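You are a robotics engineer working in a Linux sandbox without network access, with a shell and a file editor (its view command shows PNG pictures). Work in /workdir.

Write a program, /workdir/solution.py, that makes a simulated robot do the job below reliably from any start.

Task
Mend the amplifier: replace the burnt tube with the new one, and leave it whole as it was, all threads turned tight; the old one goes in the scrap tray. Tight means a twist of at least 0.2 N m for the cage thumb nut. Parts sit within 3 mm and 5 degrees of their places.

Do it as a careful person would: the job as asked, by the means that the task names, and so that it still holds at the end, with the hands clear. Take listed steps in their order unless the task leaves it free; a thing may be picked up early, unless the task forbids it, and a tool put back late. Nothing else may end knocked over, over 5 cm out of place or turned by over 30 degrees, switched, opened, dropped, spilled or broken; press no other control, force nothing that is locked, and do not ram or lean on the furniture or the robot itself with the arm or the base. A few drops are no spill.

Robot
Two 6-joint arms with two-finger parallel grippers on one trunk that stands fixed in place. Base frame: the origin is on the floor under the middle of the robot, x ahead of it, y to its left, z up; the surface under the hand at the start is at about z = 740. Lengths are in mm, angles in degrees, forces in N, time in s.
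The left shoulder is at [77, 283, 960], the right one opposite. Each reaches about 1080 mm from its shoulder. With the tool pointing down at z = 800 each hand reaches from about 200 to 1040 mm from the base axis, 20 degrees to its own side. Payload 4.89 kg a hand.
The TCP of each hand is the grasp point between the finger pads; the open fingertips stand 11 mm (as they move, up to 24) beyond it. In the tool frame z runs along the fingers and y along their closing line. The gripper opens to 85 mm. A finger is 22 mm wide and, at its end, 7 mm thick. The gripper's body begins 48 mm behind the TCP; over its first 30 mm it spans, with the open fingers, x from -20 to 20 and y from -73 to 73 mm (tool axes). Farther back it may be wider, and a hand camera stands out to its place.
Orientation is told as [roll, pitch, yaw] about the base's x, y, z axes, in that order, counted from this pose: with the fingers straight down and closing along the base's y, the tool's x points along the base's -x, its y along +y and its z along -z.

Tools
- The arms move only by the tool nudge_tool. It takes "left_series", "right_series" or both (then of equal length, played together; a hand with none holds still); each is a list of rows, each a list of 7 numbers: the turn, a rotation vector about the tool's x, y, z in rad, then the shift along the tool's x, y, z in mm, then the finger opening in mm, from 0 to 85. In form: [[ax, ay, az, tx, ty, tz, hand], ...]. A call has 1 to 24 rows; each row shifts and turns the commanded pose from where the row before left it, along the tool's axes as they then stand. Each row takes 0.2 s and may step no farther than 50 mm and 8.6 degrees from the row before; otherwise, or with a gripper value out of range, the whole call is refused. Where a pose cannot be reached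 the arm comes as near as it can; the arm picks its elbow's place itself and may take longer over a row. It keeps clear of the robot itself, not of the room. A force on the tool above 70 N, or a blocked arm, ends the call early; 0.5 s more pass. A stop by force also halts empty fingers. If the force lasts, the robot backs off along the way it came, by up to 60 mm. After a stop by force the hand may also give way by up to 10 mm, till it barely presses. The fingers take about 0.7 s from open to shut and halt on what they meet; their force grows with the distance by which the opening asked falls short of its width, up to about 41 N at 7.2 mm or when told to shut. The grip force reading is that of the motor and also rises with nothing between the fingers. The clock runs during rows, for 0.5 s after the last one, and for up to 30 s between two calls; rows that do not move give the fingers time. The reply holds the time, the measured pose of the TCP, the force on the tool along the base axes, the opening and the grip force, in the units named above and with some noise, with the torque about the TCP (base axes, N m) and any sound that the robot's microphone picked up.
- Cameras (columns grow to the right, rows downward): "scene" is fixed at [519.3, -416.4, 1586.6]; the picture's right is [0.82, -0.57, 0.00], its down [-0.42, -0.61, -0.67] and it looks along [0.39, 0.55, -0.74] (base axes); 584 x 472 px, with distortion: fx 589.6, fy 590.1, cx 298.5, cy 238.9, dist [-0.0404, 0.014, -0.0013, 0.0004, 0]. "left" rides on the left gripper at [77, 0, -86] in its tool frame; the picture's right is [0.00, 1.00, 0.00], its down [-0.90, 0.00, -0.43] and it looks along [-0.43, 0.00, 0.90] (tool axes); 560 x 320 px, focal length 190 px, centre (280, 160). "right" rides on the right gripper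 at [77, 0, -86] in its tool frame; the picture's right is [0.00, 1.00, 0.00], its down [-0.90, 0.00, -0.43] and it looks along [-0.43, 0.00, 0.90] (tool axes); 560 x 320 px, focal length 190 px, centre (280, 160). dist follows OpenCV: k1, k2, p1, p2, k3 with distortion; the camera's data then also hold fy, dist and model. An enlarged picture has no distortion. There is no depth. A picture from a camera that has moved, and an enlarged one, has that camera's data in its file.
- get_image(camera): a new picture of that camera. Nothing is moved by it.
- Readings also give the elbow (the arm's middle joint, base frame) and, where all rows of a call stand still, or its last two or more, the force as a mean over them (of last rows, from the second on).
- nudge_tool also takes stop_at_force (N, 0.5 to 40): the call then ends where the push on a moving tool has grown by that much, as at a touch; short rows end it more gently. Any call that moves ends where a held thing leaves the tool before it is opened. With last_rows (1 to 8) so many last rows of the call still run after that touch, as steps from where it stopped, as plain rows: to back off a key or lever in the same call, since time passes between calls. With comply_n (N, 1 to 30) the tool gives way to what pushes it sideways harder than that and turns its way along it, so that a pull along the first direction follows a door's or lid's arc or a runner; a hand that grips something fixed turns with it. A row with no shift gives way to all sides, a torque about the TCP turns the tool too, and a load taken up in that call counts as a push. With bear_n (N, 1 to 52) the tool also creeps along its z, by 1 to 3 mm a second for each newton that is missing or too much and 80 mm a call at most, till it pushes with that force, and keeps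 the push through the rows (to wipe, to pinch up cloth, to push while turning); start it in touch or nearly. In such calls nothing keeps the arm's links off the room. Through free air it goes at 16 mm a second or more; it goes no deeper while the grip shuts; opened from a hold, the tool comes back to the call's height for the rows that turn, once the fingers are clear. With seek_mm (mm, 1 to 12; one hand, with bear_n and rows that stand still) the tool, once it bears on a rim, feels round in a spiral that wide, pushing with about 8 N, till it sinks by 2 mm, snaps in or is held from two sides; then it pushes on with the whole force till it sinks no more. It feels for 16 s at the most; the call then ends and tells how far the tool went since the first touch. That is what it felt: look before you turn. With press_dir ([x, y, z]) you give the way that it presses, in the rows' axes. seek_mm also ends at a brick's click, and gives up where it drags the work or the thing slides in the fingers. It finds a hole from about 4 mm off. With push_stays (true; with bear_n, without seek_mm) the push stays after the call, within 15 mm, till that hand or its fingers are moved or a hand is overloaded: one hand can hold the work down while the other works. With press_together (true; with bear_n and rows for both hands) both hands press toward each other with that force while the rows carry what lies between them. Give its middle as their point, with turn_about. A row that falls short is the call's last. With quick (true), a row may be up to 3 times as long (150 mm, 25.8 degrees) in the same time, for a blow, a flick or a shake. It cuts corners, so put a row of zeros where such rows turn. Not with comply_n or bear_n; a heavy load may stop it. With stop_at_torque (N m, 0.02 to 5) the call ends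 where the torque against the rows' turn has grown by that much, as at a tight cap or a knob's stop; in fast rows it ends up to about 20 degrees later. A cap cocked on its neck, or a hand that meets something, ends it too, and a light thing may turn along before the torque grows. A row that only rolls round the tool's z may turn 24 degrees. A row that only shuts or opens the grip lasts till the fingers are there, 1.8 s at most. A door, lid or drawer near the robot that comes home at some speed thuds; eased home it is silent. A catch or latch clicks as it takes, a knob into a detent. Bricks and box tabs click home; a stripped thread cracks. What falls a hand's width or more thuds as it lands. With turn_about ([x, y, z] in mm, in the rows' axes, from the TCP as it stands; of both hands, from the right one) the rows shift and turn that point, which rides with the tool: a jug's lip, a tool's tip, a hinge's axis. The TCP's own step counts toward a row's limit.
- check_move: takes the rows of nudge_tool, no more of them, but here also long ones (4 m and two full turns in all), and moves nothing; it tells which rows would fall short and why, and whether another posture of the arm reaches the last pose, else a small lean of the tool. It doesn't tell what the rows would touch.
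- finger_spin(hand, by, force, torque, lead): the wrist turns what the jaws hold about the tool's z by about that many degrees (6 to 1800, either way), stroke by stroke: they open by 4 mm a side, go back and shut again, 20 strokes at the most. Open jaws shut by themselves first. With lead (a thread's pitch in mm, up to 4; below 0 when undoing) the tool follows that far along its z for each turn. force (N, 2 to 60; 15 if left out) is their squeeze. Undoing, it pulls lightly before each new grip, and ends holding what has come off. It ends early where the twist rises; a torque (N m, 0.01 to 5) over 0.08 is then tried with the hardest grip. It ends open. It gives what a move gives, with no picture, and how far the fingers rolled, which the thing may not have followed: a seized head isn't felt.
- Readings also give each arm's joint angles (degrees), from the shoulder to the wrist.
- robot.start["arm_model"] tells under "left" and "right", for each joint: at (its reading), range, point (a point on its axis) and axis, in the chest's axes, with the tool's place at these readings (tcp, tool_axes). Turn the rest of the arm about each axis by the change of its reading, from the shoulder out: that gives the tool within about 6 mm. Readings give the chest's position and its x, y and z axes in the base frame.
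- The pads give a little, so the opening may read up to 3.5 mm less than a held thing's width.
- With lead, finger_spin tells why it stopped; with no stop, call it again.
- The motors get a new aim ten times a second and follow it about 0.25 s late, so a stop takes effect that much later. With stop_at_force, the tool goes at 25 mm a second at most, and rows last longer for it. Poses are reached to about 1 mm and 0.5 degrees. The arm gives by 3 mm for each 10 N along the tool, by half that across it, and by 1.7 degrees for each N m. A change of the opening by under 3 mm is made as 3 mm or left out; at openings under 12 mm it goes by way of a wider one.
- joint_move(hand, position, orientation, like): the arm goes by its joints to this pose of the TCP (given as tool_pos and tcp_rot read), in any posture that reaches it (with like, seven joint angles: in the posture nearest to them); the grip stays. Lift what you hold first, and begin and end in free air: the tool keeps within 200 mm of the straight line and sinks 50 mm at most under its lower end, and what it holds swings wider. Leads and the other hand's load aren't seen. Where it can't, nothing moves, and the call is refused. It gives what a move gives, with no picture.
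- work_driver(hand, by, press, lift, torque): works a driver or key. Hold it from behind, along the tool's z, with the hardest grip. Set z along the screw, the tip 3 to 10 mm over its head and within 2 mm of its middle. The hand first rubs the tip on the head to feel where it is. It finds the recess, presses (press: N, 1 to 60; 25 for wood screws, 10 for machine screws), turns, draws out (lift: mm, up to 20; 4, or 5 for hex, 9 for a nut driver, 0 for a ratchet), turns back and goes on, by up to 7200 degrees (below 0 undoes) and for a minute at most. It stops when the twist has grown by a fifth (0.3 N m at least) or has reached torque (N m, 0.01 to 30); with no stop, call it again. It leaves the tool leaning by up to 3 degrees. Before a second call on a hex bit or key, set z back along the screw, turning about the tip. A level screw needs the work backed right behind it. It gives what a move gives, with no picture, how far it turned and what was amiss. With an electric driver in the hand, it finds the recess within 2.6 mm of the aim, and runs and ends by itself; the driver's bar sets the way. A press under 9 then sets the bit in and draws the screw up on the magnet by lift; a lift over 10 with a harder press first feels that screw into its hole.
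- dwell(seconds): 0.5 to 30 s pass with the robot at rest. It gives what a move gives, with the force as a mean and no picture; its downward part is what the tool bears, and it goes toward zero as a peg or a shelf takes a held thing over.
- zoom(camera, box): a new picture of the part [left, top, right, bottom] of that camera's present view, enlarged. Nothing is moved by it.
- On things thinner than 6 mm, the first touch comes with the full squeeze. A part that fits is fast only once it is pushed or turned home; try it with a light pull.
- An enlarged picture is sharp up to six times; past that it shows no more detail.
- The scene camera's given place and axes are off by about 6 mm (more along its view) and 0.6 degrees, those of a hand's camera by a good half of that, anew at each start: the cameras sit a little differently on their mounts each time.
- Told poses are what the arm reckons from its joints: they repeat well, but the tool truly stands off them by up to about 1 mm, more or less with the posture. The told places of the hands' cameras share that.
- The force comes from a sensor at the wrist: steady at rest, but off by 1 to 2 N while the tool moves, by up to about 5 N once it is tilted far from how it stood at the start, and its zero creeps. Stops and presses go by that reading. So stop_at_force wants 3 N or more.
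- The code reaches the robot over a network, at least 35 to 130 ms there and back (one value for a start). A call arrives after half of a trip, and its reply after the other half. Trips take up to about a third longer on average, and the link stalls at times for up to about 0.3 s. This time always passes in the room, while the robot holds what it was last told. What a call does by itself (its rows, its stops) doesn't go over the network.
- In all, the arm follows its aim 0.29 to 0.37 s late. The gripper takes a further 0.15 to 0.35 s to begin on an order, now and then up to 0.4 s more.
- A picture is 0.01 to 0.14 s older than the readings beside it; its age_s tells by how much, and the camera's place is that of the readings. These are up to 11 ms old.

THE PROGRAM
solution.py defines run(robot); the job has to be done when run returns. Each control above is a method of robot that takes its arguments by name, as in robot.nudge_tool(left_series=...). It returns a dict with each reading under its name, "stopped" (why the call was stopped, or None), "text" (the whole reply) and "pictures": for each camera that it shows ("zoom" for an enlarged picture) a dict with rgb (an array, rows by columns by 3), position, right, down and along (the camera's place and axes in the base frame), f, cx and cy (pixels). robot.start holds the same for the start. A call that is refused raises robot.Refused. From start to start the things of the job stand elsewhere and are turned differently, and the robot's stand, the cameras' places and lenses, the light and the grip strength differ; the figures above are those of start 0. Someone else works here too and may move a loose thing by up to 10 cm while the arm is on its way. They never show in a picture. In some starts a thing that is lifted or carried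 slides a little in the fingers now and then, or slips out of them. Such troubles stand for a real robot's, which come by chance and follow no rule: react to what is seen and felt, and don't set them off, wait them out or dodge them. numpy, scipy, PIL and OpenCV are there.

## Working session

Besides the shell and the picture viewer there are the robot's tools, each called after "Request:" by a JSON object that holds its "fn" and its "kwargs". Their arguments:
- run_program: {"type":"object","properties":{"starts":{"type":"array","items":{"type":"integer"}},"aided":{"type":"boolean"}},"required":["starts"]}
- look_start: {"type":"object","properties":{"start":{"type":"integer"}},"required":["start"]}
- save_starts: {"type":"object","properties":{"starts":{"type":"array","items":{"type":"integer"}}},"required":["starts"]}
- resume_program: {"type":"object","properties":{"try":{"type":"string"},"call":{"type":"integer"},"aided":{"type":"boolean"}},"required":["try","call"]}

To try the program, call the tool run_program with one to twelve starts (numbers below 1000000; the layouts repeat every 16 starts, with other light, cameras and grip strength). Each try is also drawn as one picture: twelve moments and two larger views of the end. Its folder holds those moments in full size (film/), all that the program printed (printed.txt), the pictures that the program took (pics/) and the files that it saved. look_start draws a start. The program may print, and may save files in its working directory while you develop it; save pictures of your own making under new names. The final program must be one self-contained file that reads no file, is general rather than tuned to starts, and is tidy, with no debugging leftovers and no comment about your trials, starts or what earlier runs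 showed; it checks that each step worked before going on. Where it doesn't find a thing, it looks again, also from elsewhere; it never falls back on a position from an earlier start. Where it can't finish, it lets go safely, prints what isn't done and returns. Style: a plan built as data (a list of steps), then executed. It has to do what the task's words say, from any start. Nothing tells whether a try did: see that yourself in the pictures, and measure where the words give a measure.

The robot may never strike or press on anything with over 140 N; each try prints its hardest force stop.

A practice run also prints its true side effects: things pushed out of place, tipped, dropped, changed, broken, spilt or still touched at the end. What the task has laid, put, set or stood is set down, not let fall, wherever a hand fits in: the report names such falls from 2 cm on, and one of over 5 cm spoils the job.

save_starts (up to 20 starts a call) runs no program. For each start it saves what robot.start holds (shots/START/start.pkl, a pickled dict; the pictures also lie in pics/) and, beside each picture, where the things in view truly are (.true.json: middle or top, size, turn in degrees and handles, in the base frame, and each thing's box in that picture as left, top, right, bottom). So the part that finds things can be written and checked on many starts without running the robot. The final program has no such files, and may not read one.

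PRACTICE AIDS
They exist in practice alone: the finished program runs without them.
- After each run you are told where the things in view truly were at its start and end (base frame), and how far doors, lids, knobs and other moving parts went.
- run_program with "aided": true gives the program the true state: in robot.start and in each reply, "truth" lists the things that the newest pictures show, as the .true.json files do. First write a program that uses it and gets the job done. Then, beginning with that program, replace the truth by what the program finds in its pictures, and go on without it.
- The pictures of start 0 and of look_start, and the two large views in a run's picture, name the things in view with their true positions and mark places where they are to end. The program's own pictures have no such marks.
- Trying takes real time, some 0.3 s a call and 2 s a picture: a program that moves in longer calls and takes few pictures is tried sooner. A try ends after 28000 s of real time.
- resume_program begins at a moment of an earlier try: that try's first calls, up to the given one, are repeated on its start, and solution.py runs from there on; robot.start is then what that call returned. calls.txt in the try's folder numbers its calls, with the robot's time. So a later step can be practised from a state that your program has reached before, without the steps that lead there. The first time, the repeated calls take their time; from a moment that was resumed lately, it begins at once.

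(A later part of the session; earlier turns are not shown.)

View /workdir/runs/041_start1635/film.png

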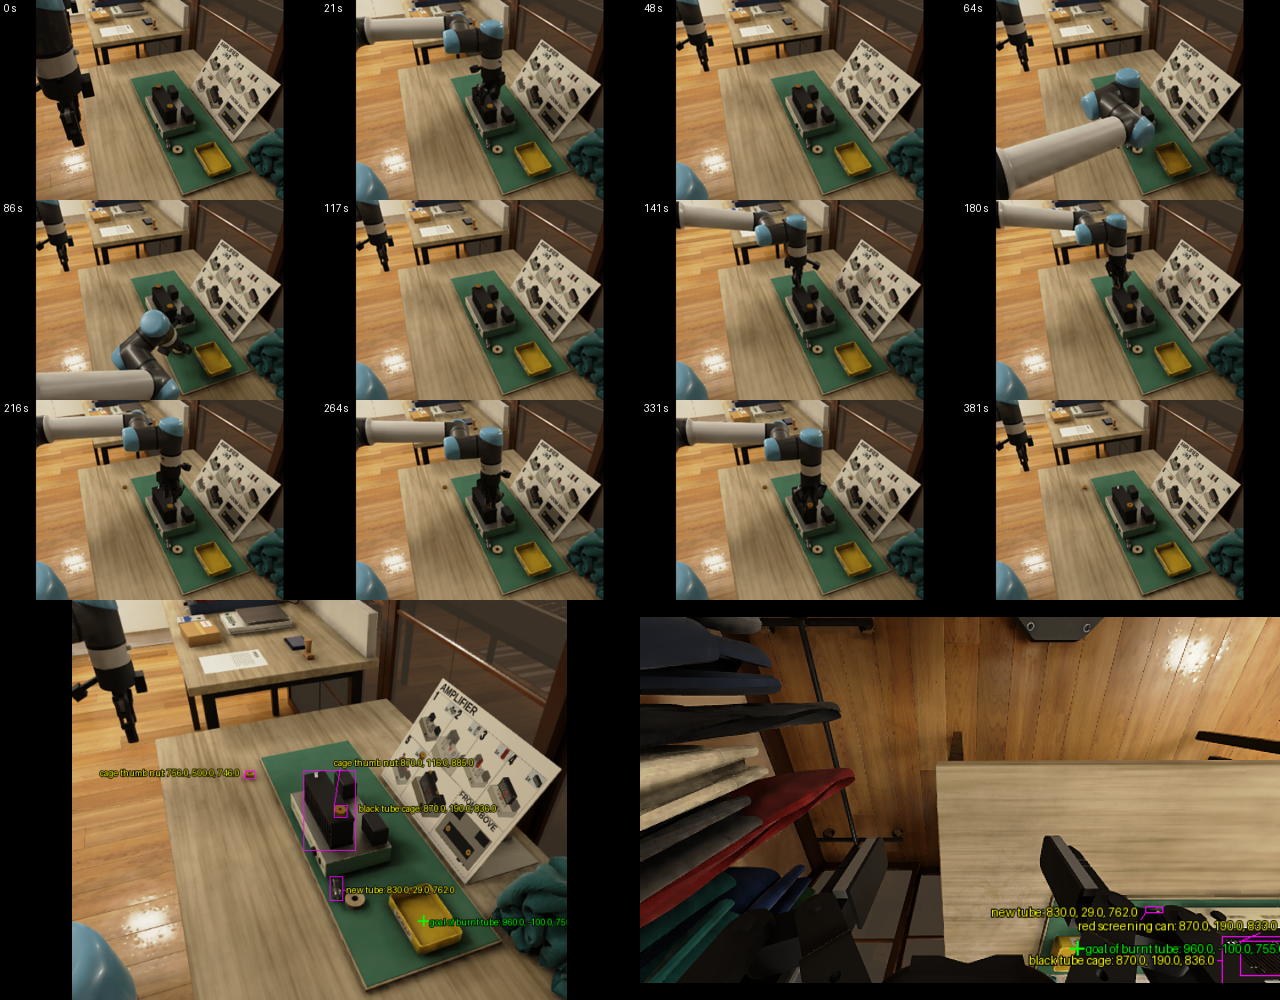

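View /workdir/runs/041_start1628/film.png

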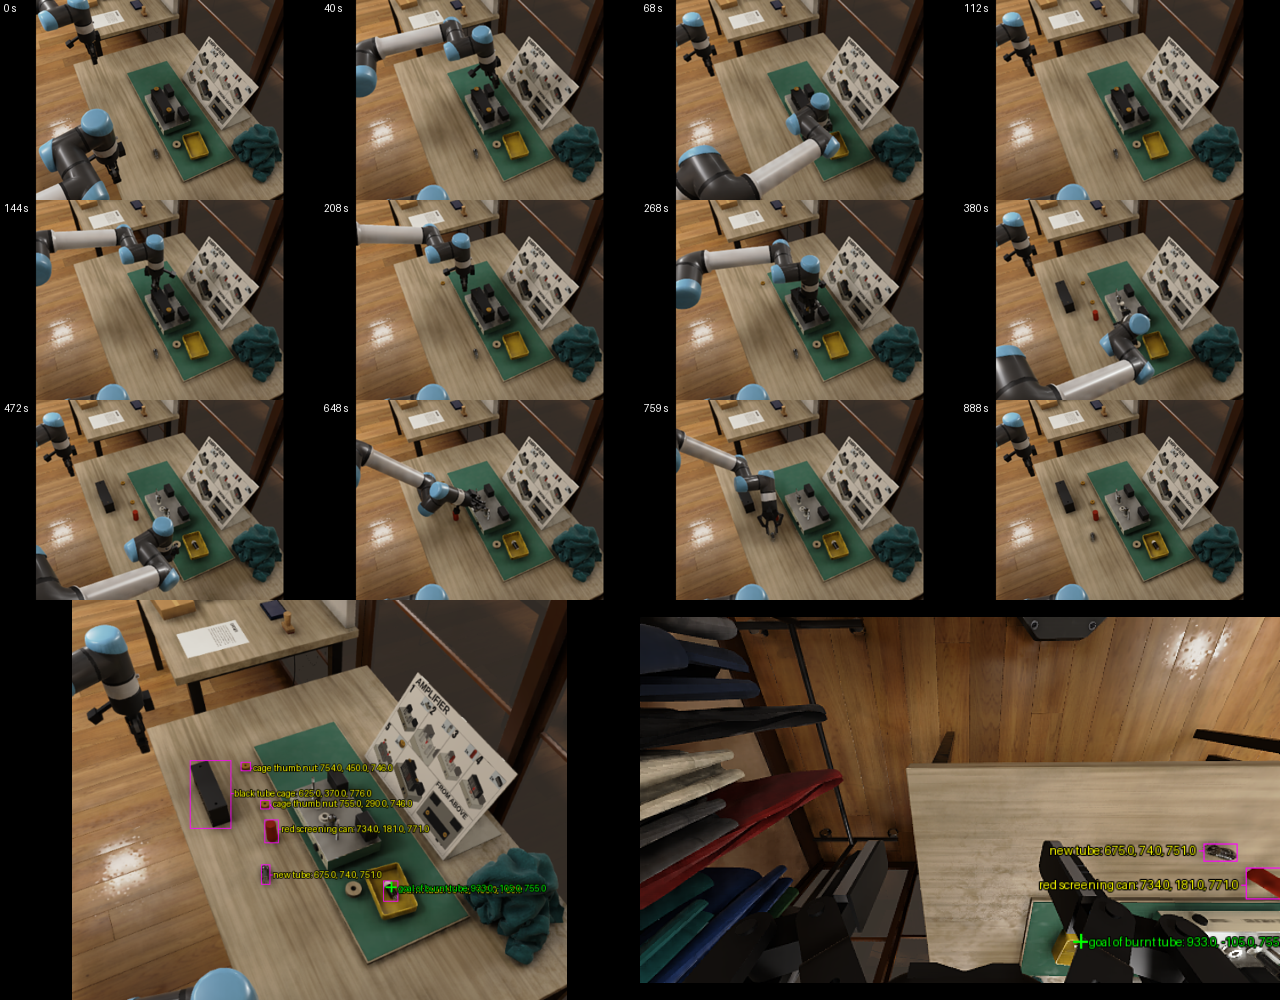

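```bash
cd /workdir; cat src/e_bench.py
```

```text
# ---------------------------------------------------------------------------- the bench

APPROACH = 36.0      # the last stretch toward a thing or a parking place is gone by feel
HOLD_DOWN = 20.0     # with this force the right hand steadies the chassis
CAGE_TILT = -24.0    # the hand cannot turn the cage farther, and from here it tips upright


def slanted_grip(point, axes):
    """Where the hand holds a round thing at 45 degrees, so that it can both stand and lie."""
    return point - 21.5 * axes[:, 2]


class Bench:
    """Both arms, and what is known of the things before them.

    The amplifier's frame has its origin on the chassis under the burnt tube; at() takes places
    as (ahead, left, up) from there.
    """

    NUT_TOP, TUBE_TOP, MAT, TABLE = 86.0, 55.0, -49.0, -60.0
    FLOORS = (  # middle of the top, half length and half width, rounding
        ((0, 0, TABLE), (2000, 2000), 0),                                       # table
        ((70, 0, MAT), (140, 380), 0),                                          # repair board
        ((25, 0, 0), (75, 125), 0))                                             # chassis
    FITTINGS = (
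        ((-56, -88, -8), (10, 30), 0),                                          # knob and switch
        ((70, 0, 56), (30, 110), 0),                                            # transformers
        ((0, 0, 10), (0, 0), 14),                                               # socket
        ((0, 40, TUBE_TOP), (0, 0), 13), ((0, -40, TUBE_TOP), (0, 0), 13),      # good tubes
        ((0, 74, NUT_TOP), (0, 0), 8), ((0, -74, NUT_TOP), (0, 0), 8))          # posts
    REST = {"left": (500.0, 440.0, 980.0), "right": (500.0, -380.0, 980.0)}

    def __init__(self, robot):
        self.left, self.right = Arm(robot, "left"), Arm(robot, "right")
        self.origin, self.heading, self.resting = None, 0.0, set()
        self.first_offset = None
        self.setbacks, self.chance = 0, np.random.default_rng(0)
        self.things = {thing.name: thing for thing in (
            Thing("left nut", NUT, NUT_ON_EDGE), Thing("right nut", NUT, NUT_ON_EDGE),
            Thing("cage", CAGE, CAGE_ON_SIDE), Thing("can", CAN, CAN_LYING),
            Thing("burnt tube", BURNT_TUBE), Thing("new tube", NEW_TUBE),
            Thing("tray", TRAY), Thing("stand", STAND))}

    # ---- where things are

    def at(self, ahead, left, up):
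        return self.origin + turned(yaw=self.heading) @ [ahead, left, up]

    def place_amplifier(self, nuts):
        """Sets the amplifier's frame and the homes of its parts by the tops of both nuts."""
        self.heading = heading_of(nuts[0] - nuts[1]) - 90
        self.origin = np.mean(nuts, axis=0) - self.NUT_TOP * UP
        homes = {"left nut": nuts[0], "right nut": nuts[1], "cage": self.at(0, 0, 73),
                 "can": self.at(0, 0, 64), "burnt tube": self.at(0, 0, 28.5),
                 "new tube": self.at(0, 0, 28.5)}
        for name, home in homes.items():
            self.things[name].home = home
            if self.things[name].fitted:
                self.mark_fitted(self.things[name])

    def mark_fitted(self, thing):
        thing.kind, thing.fitted = thing.postures[0], True
        thing.middle, thing.heading = thing.home, self.heading + 90

    def fixed(self, parts):
        return [Block(self.at(*top), self.heading, half, rounding) for top, half, rounding in parts]

    def floors(self):
        """The surfaces that a thing can come to rest on, from low to high."""
        cage = self.things["cage"]
        return self.fixed(self.FLOORS) + ([cage.block()] if cage.fitted and not cage.astray else [])

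    def others(self, but=None):
        held = [arm.hold.thing for arm in (self.left, self.right) if arm.hold]
        return [thing for thing in self.things.values()
                if thing.middle is not None and thing not in (but, *held)]

    def blocks(self, but=None):
        """All that stands in the way."""
        if self.origin is None:
            return []
        upright_tube, = self.fixed([((0, 0, self.TUBE_TOP), (0, 0), 13)])
        return self.fixed(self.FLOORS + self.FITTINGS) + [
            upright_tube if thing.fitted and thing.kind.rolls else thing.block()
            for thing in self.others(but)]

    def resting_at(self, kind, place):
        """The middle of such a thing when it rests at that place."""
        floor = max(block.top[2] for block in self.floors() if block.beside(place) < 0)
        return np.array([place[0], place[1], floor + kind.rise])

    def scrapped(self, thing):
        return thing.kind is BURNT_TUBE and self.things["tray"].block().beside(thing.middle) < -12

    # ---- moving

    def choose(self, arm, options, points, room, blocks, headroom=0.0, test=None):
        """The cheapest of (cost, position, axes) within reach that keeps the points clear.

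        Less room than asked costs extra. After setbacks the costs are shaken, to try other ways.
        """
        shake, best = 0.4 * self.setbacks, (np.inf, None, None)
        other = self.REST[self.partner(arm).hand]
        options = [(cost + shake * self.chance.random(), *pose) for cost, *pose in options]
        for cost, position, axes in sorted(options, key=lambda option: option[0]):
            if cost >= best[0]:
                break
            crowded = min(apart(position, other), apart(position - 200 * axes[:, 2], other)) < 270
            if crowded or (test and not test(position, axes)):
                continue
            placed = position + points @ axes.T
            clearance = min(block.distance(placed).min() for block in blocks)
            cost += 8 * max(0.0, 1 - clearance / room)
            if clearance > room / 4 and cost < best[0] and arm.reaches(position, axes, headroom):
                best = cost, position, axes
        if best[1] is None:
            raise NoRoom(f"the {arm.hand} hand finds no room to get there")
        return best[1:]

    def travel(self, arm, position, axes, opening=None):
        """Goes to a pose over whatever is in the way, and carries a held thing low."""
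        if opening is None:
            opening = arm.opening
        points, blocks = arm.points(max(opening, arm.opening)), self.blocks()
        gap = arm.hold.thing.kind.sag if arm.hold else 14

        def raised(place, own):
            placed = place + points @ own.T
            lacks = [block.top[2] + gap - placed[block.beside(placed) < 18, 2].min(initial=np.inf)
                     for block in blocks]
            return place + max([0.0, *lacks]) * UP

        def within_reach(place, own):
            inward = (arm.hinges[0] - place) * [1, 1, 0] / apart(arm.hinges[0], place)
            for back in range(0, 200, 10):
                nearer = raised(place + back * inward, own)
                if arm.joints_for(nearer, own, 10) is not None:
                    return nearer, own
            raise Trouble(f"the {arm.hand} hand finds no way")

        arm.has_drifted()
        start, goal = arm.aim, (position, axes)
        way = between(start, goal, steps_between(start, goal, 25))[:-1]
        if arm.hold:
            way = [(np.array([*place[:2], min(start[0][2], position[2])]), own) for place, own in way]
        way = [(raised(*start), start[1]), *(within_reach(*pose) for pose in way), (raised(*goal), axes)]
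        heights = ndimage.maximum_filter1d([place[2] for place, _ in way], 3, mode="nearest")
        way = [(np.array([*place[:2], height]), own) for (place, own), height in zip(way, heights)]
        rows = arm.rows_to(way[:1], 25) + [arm.still()]
        arm.opening = opening
        stopped = arm.play(rows + arm.rows_to(way[1:] + [goal], 40) + [arm.still()])
        if not stopped and arm.has_drifted():
            stopped = arm.follow([goal])
        self.check_hold(arm)
        if stopped or np.linalg.norm(arm.pose[0] - position) > 6:
            arm.shift(25 * UP)
            raise Trouble(f"the {arm.hand} hand did not get through")

    def rest(self, arm):
        if arm not in self.resting:
            self.travel(arm, np.array(self.REST[arm.hand]), attitude(0), 85.0)
            self.resting.add(arm)

    def partner(self, arm):
        return self.right if arm is self.left else self.left

    def use(self, arm):
        """Clears the bench for one arm."""
        self.rest(self.partner(arm))
        self.resting.discard(arm)
        return arm

    # ---- looking

    def aim_camera(self, arm, points, distance, yaw=None, lean=0.0, slant=0.0, spread=180):
        """Brings the camera to that distance from the points, slanted so far from straight above.

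        It looks toward yaw, or up to spread beside that.
        """
        if yaw is None:
            yaw = angles_of(arm.aim[1])[2]
        options, turns, tilts = [], range(-spread, spread + 1, 30), (0, -12, 12, -24, 24)
        for turn, tip, roll, more in itertools.product(turns, tilts, tilts, (0, 40, 80)):
            axes = attitude(yaw + turn, lean + tip, roll)
            camera = points.mean(0) + turned(0, -slant, yaw + turn) @ UP * (distance + more)
            cost = abs(turn) / 45 + np.hypot(tip, roll) / 12 + more / 40
            options.append((cost, camera - axes @ arm.CAMERA, axes))
        pose = self.choose(arm, options, arm.points(85), 15, self.blocks(),
                           test=lambda position, axes: arm.sees(position, axes, points))
        self.travel(arm, *pose, 85.0)

    def guesses(self, arm, thing, around):
        """Where to look for a thing: where it was left, then what shows in wider pictures."""
        kind = thing.postures[0]
        if thing.middle is not None:
            around = thing.middle
            yield around
        for ahead, left, yaw in ((0, 0, 0), (-110, 0, 60), (-40, -130, -40), (-40, 130, 40)):
            middle = self.at(0, 0, self.MAT + 0.6 * kind.height)
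            middle[:2] = around[:2] + (ahead, left)
            try:
                self.aim_camera(arm, ring(middle, 20), 270, self.heading + yaw, slant=15)
            except Trouble:
                continue
            view, places = arm.look(), []
            table, board, *tops = self.floors()
            for floor in [*tops[::-1], board]:
                for block in self.blocks(thing):
                    if block.top[2] > floor.top[2] + 1:
                        view.hide(block.points(block.top[2] - floor.top[2]))
                middle[2] = floor.top[2] + 0.6 * kind.height
                extent = -20 if kind is STAND else 280 if floor is board else 0
                places += [place for place in spots(view, middle, 230, kind.shade, kind.patch)
                           if floor.beside(place) < extent and place[0] < self.at(190, 0, 0)[0]][:3]
            yield from sorted(places, key=lambda place: apart(place, around))[:4]
            if kind is BURNT_TUBE and apart(self.things["tray"].middle, around) < 120:
                yield self.things["tray"].middle

    def recognise(self, arm, thing, guess):
        """Posture, middle and heading of the thing as the camera shows it near guess, or None."""
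        upright = thing.postures[0]
        reach = 12 + upright.radius / 2
        twins = [other for other in self.others(thing) if other.postures == thing.postures]
        view = arm.zoom(np.vstack([ring(self.resting_at(kind, guess), kind.radius + reach)
                                   for kind in thing.postures]))
        fits = [(kind, *fit) for kind in thing.postures
                if (fit := kind.measure(view, self.resting_at(kind, guess), reach))
                and all(apart(twin.middle, fit[0]) > 12 for twin in twins)
                and sum(apart(miss, fit[0]) < 8 for miss in thing.misses) < 2]
        if not fits:
            return None
        kind, middle, heading, _ = max(fits, key=lambda fit: fit[3])
        if upright is CAGE:    # its ends look alike, and it is to go back as it was
            heading = thing.heading + wrapped(heading - thing.heading, 180)
        return kind, self.resting_at(kind, middle), heading

    def find(self, arm, thing, around=None, yaw=None, lean=0.0):
        """Measures a loose thing from straight above, and searches for it where it has gone."""
        kind = thing.postures[0]
        for guess in self.guesses(arm, thing, around):
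            point, heading = self.resting_at(kind, guess), thing.heading
            for _ in range(4):
                try:
                    self.aim_camera(arm, kind.extent(point, heading, 5), kind.distance, yaw, lean)
                except Trouble:
                    break
                seen = self.recognise(arm, thing, point)
                if seen is None:
                    break
                aimed, point, heading = point, self.resting_at(kind, seen[1]), seen[2]
                centred = np.linalg.norm(point - aimed) < 5 + kind.width / 10
                if centred and (kind is not CAGE or arm.sees(*arm.pose, kind.extent(point, heading, 0))):
                    thing.kind, thing.middle, thing.heading = seen
                    return
        raise NotSeen(f"the {thing.name} is not to be seen")

    def calibrate(self, arm, things, views):
        """Looks at fixed discs from many sides; returns where they are and corrects the camera."""
        sightings = []
        for number, yaw, lean, slant in views:
            thing = things[number]
            self.aim_camera(arm, ring(thing.middle, 24), 150, self.heading + yaw, lean, slant)
            view = arm.zoom(ring(thing.middle, 36))
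            fit = thing.kind.measure(view, thing.middle, 20)
            if fit:
                sightings.append((number, view, fit[0]))
        if len(sightings) < len(views) - 2:
            raise Trouble(f"the {things[0].name} does not show clearly")
        return arm.calibrate(sightings, np.array([thing.middle for thing in things]))

    def chassis_offset(self):
        """How far ahead, left and turned the edges of the chassis show off their places."""
        arm = self.use(self.left)
        self.aim_camera(arm, ring(self.at(-44, 0, 0), 12), 270, self.heading, lean=10, spread=30)
        front = [(-50, left, -1, 0) for left in range(-50, 116, 5)]
        sides = [(ahead, 125 * side, 0, side) for ahead in range(-42, 30, 4) for side in (-1, 1)]
        ahead, left, to_ahead, to_left = np.transpose(front + sides)
        points = np.array([self.at(*place, 0) for place in zip(ahead, left)])
        outward = np.column_stack([to_ahead, to_left, 0 * left]) @ turned(yaw=self.heading).T
        gaps = green_gaps(arm.zoom(np.vstack([points + 25 * outward, points])), points, outward)
        slopes = np.column_stack([to_ahead, to_left, np.radians(ahead * to_left - left * to_ahead)])
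        fit = optimize.least_squares(lambda offset: np.nan_to_num(slopes @ offset - gaps), np.zeros(3),
                                     loss="soft_l1", f_scale=0.3)
        agreeing = np.abs(slopes @ fit.x - gaps) < 1.5
        if min(agreeing[:len(front)].sum(), agreeing[len(front):].sum()) < 10:
< truncated lines 288-354 >
...its neighbours ask, and by its ends if hemmed in."""
        kind, leans = thing.kind, range(-30, 31, 10)
        turns = range(0, 360, 30 if kind.disc else 180)
        rolls = range(-24, 25, 8) if kind.rolls else (0,)
        slides = np.unique(np.linspace(-1, 1, 9) * min(kind.half[0], 45))
        try:
            self.pick(arm, thing, self.grips(arm, thing, turns, leans, rolls, slides))
        except NoRoom:
            if not kind.rolls:
                raise
            by_ends = self.grips(arm, thing, (90, 270), leans, width=kind.length)
            self.pick(arm, thing, by_ends, kind.length)

    def grip_fitted(self, arm, thing, yaw):
        """Takes hold of a part where it sits in the amplifier."""
        kind = thing.kind
        if kind.rolls:
            axes = attitude(self.heading, 45)
            self.grasp(arm, thing, slanted_grip(thing.home - 4.5 * UP, axes), axes,
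                       own_axes=turned(0, -90, self.heading))
        else:
            position = thing.home + (fingertip_reach(kind.width) - kind.depths[0]) * UP
            self.grasp(arm, thing, position, attitude(yaw))

    def lift_off(self, arm):
        """Draws the held part straight up off its socket or studs."""
        thing, start, slack = arm.hold.thing, arm.aim[0], arm.read("force")
        stopped = arm.feel(start + 32 * UP, 40 if thing.kind.plugged else 12)
        self.check_hold(arm)
        if stopped or slack[2] - arm.read("force")[2] > 18:
            arm.feel(start)
            raise Trouble(f"the {thing.name} is caught")
        thing.fitted = False

    @contextmanager
    def held_down(self):
        """The right fingertips bear on the light chassis, so that the left hand cannot tip it."""
        arm, axes = self.use(self.right), attitude(self.heading + 90, 40)
        touch = self.at(-30, -98, 0) - axes @ [11, 0, fingertip_reach(0)]
        self.travel(arm, touch + 20 * UP, axes, 0.0)
        slack = arm.read("force")
        try:
            if not arm.feel(touch - 8 * UP) or arm.pose[0][2] - touch[2] > 10:
                raise Trouble("the right hand does not meet the chassis")
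            for _ in range(8):
                if arm.read("force")[2] - slack[2] < HOLD_DOWN:
                    arm.shift(-1.5 * UP)
            self.resting.discard(self.left)
            yield
        finally:
            arm.shift(30 * UP, 5)
            self.rest(arm)

    def take_out(self, thing):
        """Takes a part off the amplifier and parks it."""
        if thing.kind.plugged:
            with self.held_down():
                self.grip_fitted(self.left, thing, self.heading - 90)
                self.lift_off(self.left)
        else:
            self.grip_fitted(self.use(self.left), thing, thing.heading)
            self.lift_off(self.left)
        self.park(self.left)

    # ---- putting

    def release(self, arm):
        hold, arm.hold = arm.hold, None
        arm.grip(hold.width + hold.thing.kind.margin)

    def set_down(self, arm, middle, tilt=0.0):
        """Lowers the held thing till it is borne and lets go; False if the place is taken."""
        hold, thing, options = arm.hold, arm.hold.thing, []
        rolls = range(-40, 41, 4) if thing.kind.rolls else (tilt,)
        for turn, roll in itertools.product(range(-180, 180, 30), rolls):
            axes = turned(roll, 0, self.heading + 90 + turn) @ hold.axes.T
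            swing = abs(angles_of(axes)[2] - angles_of(arm.aim[1])[2])
            askew = 0 if thing.kind.disc else abs(turn)
            cost = swing / 500 + askew / 60 + 4 * abs(axes[2, 1]) + axes[2, 2]
            options.append((cost, middle - axes @ hold.middle + APPROACH * UP, axes))
        above, axes = self.choose(arm, options, arm.points(0), 10, self.blocks(), 20,
                                  lambda position, axes: arm.reaches(position - 45 * axes[:, 2], axes))
        self.travel(arm, above, axes)
        arm.settle(above, axes)
        arm.feel(above - 140 * UP)
        self.check_hold(arm)
        position, axes = arm.pose
        if position[2] - (above[2] - APPROACH) > thing.kind.sag + 2:
            return False
        thing.middle = np.array([*(position + axes @ hold.middle)[:2], middle[2]])
        thing.heading = heading_of(axes @ hold.axes[:, 0])
        self.release(arm)
        arm.shift(-45 * axes[:, 2], 15)
        return True

    def park(self, arm, tilt=0.0):
        """Sets the held thing down at the first parking place that is free and within reach."""
        thing = arm.hold.thing
        for ahead, left in thing.kind.places + SHARED_PLACES:
            middle = self.resting_at(thing.kind, self.at(ahead, left, 0))
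            if all(other.block().beside(middle) > thing.kind.radius + 35 for other in self.others()):
                with suppress(NoRoom):
                    if self.set_down(arm, middle, tilt):
                        return
        raise Trouble(f"there is no free place for the {thing.name}")

    def probe(self, arm, seat, rim, slack):
        """Lowers the held thing till it is borne, sidestepping what it only grazes.

        Returns how far above the seat it has stopped. slack is the force read in free air.
        """
        height = np.inf
        for _ in range(5):
            arm.feel(np.array([*arm.aim[0][:2], seat[2] - 12]))
            self.check_hold(arm)
            before, height = height, arm.pose[0][2] - seat[2]
            push = arm.read("force") - slack
            aside = np.hypot(*push[:2])
            if height < rim / 2:
                break
            if aside > max(1.5, push[2]):
                arm.shift(0.9 * push * [1, 1, 0] / aside)
            elif height < 1.4 * rim or before - height < 0.7:
                break
        return height

    def feel_in(self, arm, middle, axes, above, rim, spacing, stretch):
        """Lowers the held thing onto its seat; where it lands on the rim, it tries all round.

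        It goes by feel from so far above, and stops higher by rim where it misses. The tries
        lie spacing apart, and reach farther by stretch where the thing can shift in the fingers.
        Returns the force read in free air.
        """
        seat, across = middle - axes @ arm.hold.middle, axes[:, 1]
        grid = [(i + j % 2 / 2, 0.87 * j) for i, j in itertools.product(range(-8, 9), range(-4, 5))]
        grid.sort(key=lambda offset: np.hypot(offset[0], stretch * offset[1]))
        places = [seat + spacing * (i * np.cross(across, UP) + j * across) for i, j in grid[:50]]
        self.travel(arm, seat + above * UP, axes)
        slack, hover, stops, expected = arm.read("force"), above, [], 0.0
        while places and sum(height > 3 * rim for height, _ in stops) < 8:
            place = places.pop(0)
            arm.settle(place + hover * UP, axes)
            height = self.probe(arm, seat, rim, slack)
            if height < expected + rim / 2:
                return slack
            lowest, best = min(stops + [(height, place)], key=lambda stop: stop[0])
            steps = [other - lowest for other, _ in stops + [(height, place)]]
            if lowest < 14 and not expected and any(0.75 * rim < step < 1.3 * rim for step in steps):
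                if lowest == height:    # it has slid in the fingers, and the rim lies higher too
                    return slack
                expected = lowest
                places.insert(0, best)
            stops.append((height, place))
            hover = max(height for height, _ in stops[-6:]) + 2.5
            arm.shift((hover - height) * UP)
        raise Trouble(f"the {arm.hold.thing.name} does not find its seat")

    def press_home(self, arm, top, slack):
        """Pushes the held can or tube down till it snaps in, at need with the fingertips."""
        thing = arm.hold.thing
        snapped = arm.push_down(slack)
        self.mark_fitted(thing)
        self.release(arm)
        arm.shift(-APPROACH * arm.aim[1][:, 2], 15)
        if not snapped:
            thing.astray, touch = True, top + fingertip_reach(0) * UP
            self.travel(arm, touch + 20 * UP, attitude(self.heading + 90), 0.0)
            slack = arm.read("force")
            arm.feel(touch - 4 * UP)
            if arm.pose[0][2] - touch[2] > 5 or not arm.push_down(slack):
                raise Trouble(f"the {thing.name} does not snap in")
            thing.astray = False

    # ---- after a mishap

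    def roughness(self, arm, middle, along, across):
        """How uneven a face looks that reaches so far to either side of its middle."""
        a, b = np.meshgrid(np.linspace(-1, 1, 120), np.linspace(-1, 1, 40))
        points = middle + a[..., None] * along + b[..., None] * across
        colours = arm.zoom(ring(middle, np.linalg.norm(along) + 25)).colours(points)
        return float(np.log(colours[..., 0] + 10).std())

    def turn_to_top(self, arm, thing):
        """The turn of a fallen can's or cage's heading that makes its plain end count as the top."""
        kind, upright, looks = thing.kind, thing.postures[0], []
        centre = thing.middle + (kind.height / 2 - kind.rise) * UP
        for turn in (0, 180):
            out = turned(yaw=thing.heading + turn) @ turned(*kind.righting) @ UP
            face = centre + upright.height / 2 * out
            self.aim_camera(arm, ring(face, 15), 160, heading_of(-out), 25, 50, spread=30)
            looks.append(self.roughness(arm, face, upright.length / 3 * np.cross(out, UP),
                                        kind.height / 3 * UP))
        return 180 * (looks[0] > looks[1])

    def pick_slanted(self, arm, thing, point):
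        """Grasps a round thing so that it can be set down with its heading turned upward."""
        poses = attitude(thing.heading, -45), attitude(thing.heading + 180, 45)
        self.pick(arm, thing, [(0, slanted_grip(point, axes), axes) for axes in poses])

    def tip(self, arm, turn, posture):
        """Parks the held thing in another posture, whose axes are that turn of its own."""
        hold, thing = arm.hold, arm.hold.thing
        centre = hold.middle + (thing.kind.height / 2 - thing.kind.rise) * hold.axes[:, 2]
        hold.axes, thing.kind = hold.axes @ turned(*turn), posture
        hold.middle = centre + (posture.rise - posture.height / 2) * hold.axes[:, 2]
        self.park(arm, CAGE_TILT if CAGE in thing.postures else 0.0)

    def stand_up(self, thing):
        """Gives a fallen nut, can or cage a quarter turn, or notes that it stands upright."""
        arm = self.use(self.left)
        self.find(arm, thing)
        kind, upright = thing.kind, thing.postures[0]
        if kind is CAGE and self.roughness(arm, thing.middle, 62 * toward(thing.heading),
                                           22 * toward(thing.heading + 90)) > 0.18:
            self.pick(arm, thing, self.grips(arm, thing, (0, 180)))
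            self.tip(arm, CAGE_ON_SIDE.righting, CAGE_ON_SIDE)
        elif kind is upright:
            thing.astray = False
        else:
            turn = 0 if upright is NUT else self.turn_to_top(arm, thing)
            thing.heading += turn
            try:
                if kind.rolls:
                    self.pick_slanted(arm, thing, thing.middle + 4.5 * toward(thing.heading))
                else:
                    self.pick(arm, thing, self.grips(arm, thing, (0, 180)))
                self.tip(arm, kind.righting, upright)
            finally:
                thing.heading -= turn

    def lay_on_edge(self, arm, nut):
        """Tips a nut that lies upside down, so that it can be stood up the right way."""
        self.find(arm, nut)
        nut.heading, nut.astray = self.heading + 90, True
        self.pick_slanted(arm, nut, nut.middle - 2 * UP)
        self.tip(arm, NUT_ON_EDGE.righting, NUT_ON_EDGE)

    def feel_for_cage(self, cage):
        """Parks a cage that has fallen on the amplifier, however askew; False if none is felt."""
        arm, axes = self.use(self.left), attitude(self.heading + 90)
        for ahead, up in ((0, 78), (-14, 87), (14, 87), (-28, 87), (-42, 87)):
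            self.travel(arm, self.at(ahead, 0, 180), axes, 85.0)
            if arm.feel(self.at(ahead, 0, up), 5):
                arm.shift(15 * UP)    # the fingertips advance as they shut
            arm.grip(CAGE.width - 8)
            if arm.read("width") > CAGE.width - 4:
                arm.grip(0.0)
                self.mark_fitted(cage)
                cage.middle = arm.pose[0] - 42 * UP    # one end may hang low
                arm.hold, arm.dropped = cage.held_from(*arm.pose, CAGE.width), False
                self.lift_off(arm)
                self.park(arm)
                return True
            arm.grip(85.0)
            arm.follow([(self.at(ahead, 0, 180), axes)])
        return False

    def take_back(self, thing):
        """Parks a thing that sits badly in its place in the amplifier; False if it is not there."""
        if thing.kind is CAGE:
            return self.feel_for_cage(thing)
        try:
            self.take_out(thing)
        except Missed:
            return False
        return True

    def fetch(self, thing):
        """Brings a loose thing to a parking place with whichever hand can get at it."""
        for arm in sorted((self.left, self.right), key=lambda arm: apart(arm.hinges[0], thing.middle)):
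            with suppress(NoRoom, NotSeen):
                self.find(self.use(arm), thing)
                if not self.scrapped(thing):
                    self.pick_anyhow(arm, thing)
                    self.park(arm)
                thing.astray = len(thing.postures) > 1    # it may have fallen over
                return
        if CAGE not in thing.postures or not self.feel_for_cage(thing):
            raise Trouble(f"no hand finds a way to take the {thing.name}")

    def gather(self):
        """Brings what has fallen or sits badly back to a parking place, upright."""
        for thing in self.things.values():
            if thing.astray and not (thing.fitted and self.take_back(thing)):
                if thing.fitted:
                    thing.fitted, thing.middle = False, self.resting_at(thing.kind, thing.home)
                self.fetch(thing)
            for _ in range(4):
                if thing.astray:
                    self.stand_up(thing)
            if thing.astray:
                raise Trouble(f"the {thing.name} does not stand upright")

    def let_go(self):
        """Frees both hands: what they carry is parked, or else set down where it is."""
        for arm in (self.left, self.right):
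            try:
                self.check_hold(arm)
                if arm.hold and not arm.hold.thing.fitted:
                    self.park(arm)
            except Trouble:
                if arm.hold:
                    arm.feel(arm.pose[0] - 250 * UP)
                    thing = arm.hold.thing
                    thing.middle, thing.astray = self.resting_at(thing.kind, arm.pose[0]), True
            if arm.hold:
                self.release(arm)
```

```bash
cd /workdir; cat src/c_arm.py src/d_things.py
```

```text
# ---------------------------------------------------------------------------- one arm

class Arm:
    """Moves one arm, feels with it and looks through its camera."""

    CAMERA = np.array([77.0, 0.0, -86.0])
    JOINTS = [0, 1, 3, 4, 5, 6]

    def __init__(self, robot, hand):
        self.robot, self.hand, self.reading = robot, hand, robot.start
        self.aim, self.opening = self.pose, 85.0
        self.hold, self.dropped, self.snapped = None, False, False
        self.mount, self.gains = np.zeros(6), np.ones(3)
        self.first_picture, self.first_axes = robot.start["pictures"][hand], self.pose[1]
        model = robot.start["arm_model"][hand]
        chest, origin = np.array(robot.start["chest axes"]).T, robot.start["chest position"]
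        self.rest, self.limits = (np.array(model[key])[self.JOINTS] for key in ("at", "range"))
        self.hinges = np.array(model["point"])[self.JOINTS] @ chest.T + origin
        self.spindles = np.array(model["axis"])[self.JOINTS] @ chest.T
        self.rest_pose = (chest @ model["tcp"] + origin, chest @ np.array(model["tool_axes"]).T)

    def read(self, name):
        return np.asarray(self.reading[f"{self.hand}_{name}"], float)

    @property
    def pose(self):
        return self.read("tool_pos"), turned(*self.read("tcp_rot")) @ FINGERS_DOWN

    def joints_for(self, position, axes, bend=16.0):
        """Joint angles for a pose, or None where the elbow would be bent by less than bend."""
        joints, before = self.rest.copy(), np.inf
        joints[5] = np.clip(joints[5] + self.spindles[5, 2] * angles_of(axes)[2], -170, 170)
        for _ in range(40):
            turn, shift, hinges, spindles = np.eye(3), np.zeros(3), [], []
            for hinge, spindle, angle in zip(self.hinges, self.spindles, joints - self.rest):
                hinges.append(turn @ hinge + shift)
                spindles.append(turn @ spindle)
                own = cv2.Rodrigues(spindle * np.radians(angle))[0]
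                turn, shift = turn @ own, shift + turn @ (hinge - own @ hinge)
            tool = turn @ self.rest_pose[0] + shift
            twist = cv2.Rodrigues(axes @ (turn @ self.rest_pose[1]).T)[0].ravel()
            error = np.r_[position - tool, 300 * twist]
            miss = np.linalg.norm(error)
            if miss < 0.5:
                room = np.minimum(joints - self.limits[:, 0], self.limits[:, 1] - joints)
                return joints if room.min() > 3 and joints[2] > bend else None
            if miss > 0.98 * before:
                break
            before = miss
            slope = np.hstack([np.cross(spindles, tool - np.array(hinges)), 300 * np.array(spindles)])
            step = np.degrees(np.linalg.solve(slope @ slope.T + 30 * np.eye(6), slope @ error))
            joints = np.clip(joints + step * min(1, 20 / np.abs(step).max()), *self.limits.T)
        return None

    def reaches(self, position, axes, headroom=0.0):
        return abs(angles_of(axes)[2]) < 165 and all(
            self.joints_for(position + lift * UP, axes) is not None for lift in {headroom, 0.0})

    def play(self, rows, **stops):
        """Runs rows of nudge_tool and tells whether they were stopped."""
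        for first in range(0, len(rows), 24):
            series = [[float(value) for value in row] for row in rows[first:first + 24]]
            self.reading = self.robot.nudge_tool(**{f"{self.hand}_series": series}, **stops)
            self.snapped |= any(line.startswith("heard") and "snap" in line
                                for line in self.reading["text"].split("\n"))
            self.dropped |= "left the tool" in (self.reading["stopped"] or "")
            if self.reading["stopped"] or "out of reach" in self.reading["text"]:
                self.aim = self.pose
                return True
        return False

    def still(self):
        return [0] * 6 + [self.opening]

    def rows_to(self, poses, step):
        """Rows that lead through the poses in straight lines."""
        rows = []
        for goal in poses:
            for position, axes in between(self.aim, goal, steps_between(self.aim, goal, step)):
                here, own = self.aim
                rows.append([*Rotation.from_matrix(own.T @ axes).as_rotvec(),
                             *(own.T @ (position - here)), self.opening])
                self.aim = position, axes
        return rows

    def follow(self, poses, step=40.0):
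        return self.play(self.rows_to(poses, step) + [self.still()])

    def shift(self, by, step=40.0):
        return self.follow([(self.aim[0] + by, self.aim[1])], step)

    def has_drifted(self):
        """In free air: goes on from the measured pose, if the commanded one has left it."""
        position, axes = self.pose
        off = np.linalg.norm(position - self.aim[0]), np.linalg.norm(axes - self.aim[1])
        drifted = (off[0] > 2.5 or off[1] > 0.02) and np.linalg.norm(self.read("force")) < 10
        if drifted:
            self.aim = position, axes
        return drifted

    def settle(self, position, axes):
        """Goes to a pose in free air and takes out an error that is left."""
        if np.linalg.norm(self.aim[0] - position) > 0.01:
            self.follow([(position, axes)])
        error = self.pose[0] - position
        if np.linalg.norm(error[:2]) > 1.2:
            self.aim = position + 0.6 * error, axes
            self.follow([(position, axes)])

    def feel(self, position, force=4.0):
        """Goes slowly toward a place and tells whether it touched something on the way."""
        return self.play(self.rows_to([(position, self.aim[1])], 4.0), stop_at_force=force)

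    def push_down(self, slack):
        """Pushes harder and harder, giving way to the sides, and tells whether something snapped in."""
        start = self.pose[0][2]
        while not self.snapped and start - self.aim[0][2] < 36 and start - self.pose[0][2] < 9:
            push = self.read("force") - slack
            if push[2] > 48 or self.shift(push * [0.08, 0.08, 0] - 3 * UP, 1.5):
                break
        self.shift((self.pose[0][2] - self.aim[0][2]) * UP)
        return self.snapped

    def grip(self, opening):
        self.opening = min(opening, 85.0)
        self.play([self.still()])

    def rolling(self, angle, step):
        """Rows that roll the wrist, clockwise as seen from behind."""
        count = max(1, int(np.ceil(abs(angle) / step)))
        self.aim = self.aim[0], self.aim[1] @ turned(yaw=angle)
        return [[0, 0, np.radians(angle / count), 0, 0, 0, self.opening]] * count

    def spin(self, angle, step=23.5, **stops):
        return self.play(self.rolling(angle, step), **stops)

    def regrip(self, opening, angle, position):
        """Opens, rolls the wrist back, moves to that place and shuts again."""
        self.opening = opening
        rows = [self.still(), *self.rolling(angle, 23.5), *self.rows_to([(position, self.aim[1])], 40)]
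        self.opening = 0.0
        self.play(rows + [self.still()])

    def points(self, opening):
        """The outside of the hand and of what it holds, in tool axes."""
        parts = [box_points(*box) for box in hand_boxes(self.hold.width if self.hold else opening)]
        return np.vstack(parts + ([self.hold.points] if self.hold else []))

    def view(self, picture):
        return View(picture, self.pose[1], self.mount, self.gains)

    def preview(self, position, axes):
        """The geometry of a picture taken from that pose."""
        change = axes @ self.first_axes.T
        camera = {key: change @ self.first_picture[key] for key in ("right", "down", "along")}
        camera["position"] = position + axes @ self.CAMERA
        return View({**self.first_picture, **camera}, axes, self.mount, self.gains)

    def sees(self, position, axes, points):
        """Whether the points would show from that pose, above or between the open fingers."""
        column, row = self.preview(position, axes).project(points).T
        aside = np.abs(column - self.first_picture["cx"])
        return bool(np.all((row > 2) & (aside < 270) & (row < np.where(aside < 50, 280, 185))))

    def look(self):
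        """A whole picture, with the hand itself left out."""
        view = self.view(self.robot.get_image(camera=self.hand)["pictures"][self.hand])
        position, axes = self.pose
        for low, high, spacing in hand_boxes(self.opening)[:-1]:
            corners = box_points(np.subtract(low, 6), np.add(high, 6), spacing)
            view.hide(position + corners @ axes.T)
        return view

    def zoom(self, points):
        """An enlarged picture that takes in the points."""
        pixels = self.preview(*self.pose).project(points)
        size = np.array(np.shape(self.first_picture["rgb"])[1::-1], float)
        span = size * np.clip((np.ptp(pixels, axis=0) / size).max(), 1 / 6, 0.9)
        corner = np.clip((pixels.min(0) + pixels.max(0) - span) / 2, 0, size - span)
        box = [float(edge) for edge in (*corner, *(corner + span))]
        return self.view(self.robot.zoom(camera=self.hand, box=box)["pictures"]["zoom"])

    def balance(self, wood):
        """Sets the camera's white balance by the bare table round that place."""
        colours = self.view(self.first_picture).plan(wood, 90, 3)[1].reshape(-1, 3) / self.gains
        self.gains = np.array([155, 134, 106]) / np.median(colours[colours[:, 0] > 0], axis=0)

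    def calibrate(self, sightings, marks):
        """Fits the camera's mount and fixed marks to (mark's number, view, place seen)."""
        pixels = [view.project(seen) for _, view, seen in sightings]

        def misses(guess):
            errors = [guess[:3] / 4.0, guess[3:6] / 0.5, (guess[8::3] - marks[:, 2]) / 5.0]
            for (number, view, seen), pixel in zip(sightings, pixels):
                trial = View(view.picture, view.tool_axes, guess[:6], self.gains)
                scale = np.linalg.norm(seen - view.position) / view.picture["f"] / 0.3
                errors.append((trial.project(guess[6:].reshape(-1, 3)[number]) - pixel) * scale)
            return np.concatenate(errors)

        fit = optimize.least_squares(misses, np.r_[self.mount, marks.ravel()], loss="soft_l1",
                                     f_scale=2.0)
        self.mount = fit.x[:6]
        return fit.x[6:].reshape(-1, 3)


# ---------------------------------------------------------------------------- the things

@dataclass(frozen=True)
class Kind:
    """Size and looks of a thing in one way of resting on a level surface."""
    half: tuple              # half length and half width, less the rounding
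    rounding: float
    height: float
    rise: float              # height of the point called its middle
    shade: str
    distance: float          # from which the camera measures it
    disc: tuple = None       # radius, hole and tint of a round top face, or else
    pattern: tuple = None    # its strips for fit_pattern
    least: float = 0.5       # the score that the pattern has to reach
    depths: tuple = ()       # how far past its middle the fingertips may reach, best first
    margin: float = 12.0     # how much wider than the thing the fingers open
    plugged: bool = False    # it is a push fit in the amplifier
    places: tuple = ()       # its own parking places, (ahead, left) in the amplifier's frame
    rolls: bool = False      # it lies on its round side
    righting: tuple = None   # of a fallen thing: its upright axes, as a turn of its own

    @property
    def radius(self):
        return float(np.hypot(*self.half)) + self.rounding

    @property
    def width(self):
        return 2 * (self.half[1] + self.rounding)

    @property
    def length(self):
        return 2 * (self.half[0] + self.rounding)

    @property
    def sag(self):
        """How much lower than reckoned it may hang, once it has slid in the fingers."""
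        return max(self.depths[0], 14)

    @property
    def patch(self):
        """The size of the blob that it makes in a wide picture."""
        return max(self.width, self.length - 60)

    def measure(self, view, guess, reach):
        """Middle, heading and score of such a thing as the view shows it near guess, or None."""
        if self.disc:
            fit = fit_disc(view, guess, *self.disc, reach)
            return (fit[0], 0.0, self.least) if fit and abs(fit[1] / self.disc[0] - 1) < 0.13 else None
        grain = float(np.clip(self.radius / 100, 0.3, 0.8))
        middle, heading, score = fit_pattern(view, guess, self.pattern, reach, grain)
        if self is NEW_TUBE:
            heading = dome_heading(view, middle, heading)
        return (middle, heading, score) if score > self.least and heading is not None else None

    def extent(self, middle, heading, margin):
        """Points that have to be in a picture of it: all round its middle, and past both ends."""
        end = (self.length / 2 + margin) * toward(heading)
        return np.vstack([ring(middle, min(self.radius, 60) + margin), middle + end, middle - end])


def outline(name, length, width, band):
    """The pattern of a plain rectangle of one shade."""
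    end, side, corner = length / 2, width / 2, 2 * band
    return ((name, 0.5, corner - end, end - corner, side - band, side),
            (name, -0.5, corner - end, end - corner, side, side + band),
            (name, 0.25, -end, band - end, 0, side - corner),
            (name, -0.25, -end - band, -end, 0, side - corner),
            (name, 0.25, end - band, end, 0, side - corner),
            (name, -0.25, end, end + band, 0, side - corner))


LYING = dict(depths=(7, 5, 3), margin=8, rolls=True)
SHARED_PLACES = ((-210, -140), (-210, -40), (-210, -240), (-270, -90), (-270, -190))
CAGE_PLACES = ((-245, 230), (-260, 330), (-185, 230), (-185, 350))

STAND = Kind((0, 0), 20, 12, 12, "wood", 150, disc=(19.8, 6.5, (1, 0, -0.5)))
TRAY = Kind((57, 37), 8, 28, 28, "yellow", 200, pattern=outline("yellow", 130, 90, 5), least=0.45)
NUT = Kind((0, 0), 13, 13, 13, "brass", 140, disc=(12.6, 3.8, (1, 0, -0.5)), depths=(10.4, 8, 6),
           places=((-115, 310), (-115, 150), (-115, 230), (-115, 380)))
NUT_ON_EDGE = Kind((6.5, 12.5), 0, 25, 12.5, "brass", 140, righting=(0, 90, 0), **LYING, pattern=(
    ("brass", 0.8, -2, 6, 0, 12), ("brass", -0.8, 7.5, 11, 0, 12),               # head
    ("brass", 0.2, -6, -3, 0, 6), ("brass", -0.5, -7, -3.5, 8, 13),              # collar
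    ("brass", -0.5, -11, -7.5, 0, 8), ("brass", -0.3, -2, 6, 14, 17)))
CAN = Kind((0, 0), 14, 62, 62, "red", 140, disc=(13.8, -1, (1, -1, 0)), depths=(27.5, 20, 12),
           margin=14, plugged=True, places=((-135, 40), (-220, 40), (50, 245), (50, 330)))
CAN_LYING = Kind((31, 14), 0, 28, 14, "red", 140, pattern=outline("red", 64, 28, 3),
                 righting=(0, 90, 0), **LYING)
CAGE = Kind((90, 26), 0, 73, 73, "black", 170, pattern=outline("black", 179, 51.5, 4),
            least=0.38, depths=(24.5, 18, 12), margin=24, places=CAGE_PLACES)
CAGE_ON_SIDE = Kind((90, 36.5), 0, 52, 52, "black", 170, pattern=outline("black", 179, 73, 4),
                    least=0.38, depths=(15, 11), places=CAGE_PLACES, righting=(-90, 0, 0))
NEW_TUBE = Kind((18.5, 3), 8, 22, 11, "grey", 150, least=0.55, plugged=True, **LYING, pattern=(
    ("line", 0.25, -11.1, -9.9, 0, 8), ("line", 0.25, 9.9, 11.1, 0, 8),          # mica rings
    ("line", -0.5, -9, 9, 0, 8), ("grey", 0.3, -9, 9, 0, 5),                     # plate
    ("line", 0.2, -26, -13, 0, 6), ("grey", -0.2, -26, -13, 6.5, 11),            # pins
    ("grey", 0.3, 14, 23, 0, 8), ("grey", -0.3, -20, 24, 12, 15)))               # dome, around
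BURNT_TUBE = Kind((18.5, 3), 8, 22, 11, "black", 150, plugged=True, **LYING, pattern=(
    ("black", 0.8, -18, 13, 0, 10.5), ("black", -0.5, -18, 13, 11.5, 15),        # sooted glass
    ("black", -0.3, 14.5, 22, 0, 8), ("grey", 0.2, 14.5, 23, 0, 8),              # white top
    ("line", 0.3, -27, -21.5, 0, 6)))                                            # pins


class Thing:
    """What is known of one thing. The first of its postures is the one to work with."""

    def __init__(self, name, *postures):
        self.name, self.postures, self.kind = name, postures, postures[0]
        self.middle, self.heading = None, 0.0
        self.home = None        # its middle when fitted in the amplifier
        self.fitted = False
        self.astray = False     # it fell or sits badly, and has to be brought back first
        self.misses = []        # where the fingers have shut on air since they last held it

    def block(self):
        kind = self.kind
        top = self.middle + (kind.height - kind.rise) * UP
        return Block(top, self.heading, kind.half, kind.rounding)

    def held_from(self, position, axes, width, own_axes=None):
        """How it sits in a hand that shuts on it in this pose, centring it between the fingers."""
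        level = turned(yaw=self.heading)
        own_axes = axes.T @ (level if own_axes is None else own_axes)
        middle = axes.T @ (self.middle - position) * [1, 0, 1]
        shape = (self.block().points(self.kind.height) - self.middle) @ level
        return Hold(self, width, middle, own_axes, middle + shape @ own_axes.T)


@dataclass
class Hold:
    """How a thing sits in the hand, in tool axes."""
    thing: Thing
    width: float
    middle: np.ndarray
    axes: np.ndarray
    points: np.ndarray
```

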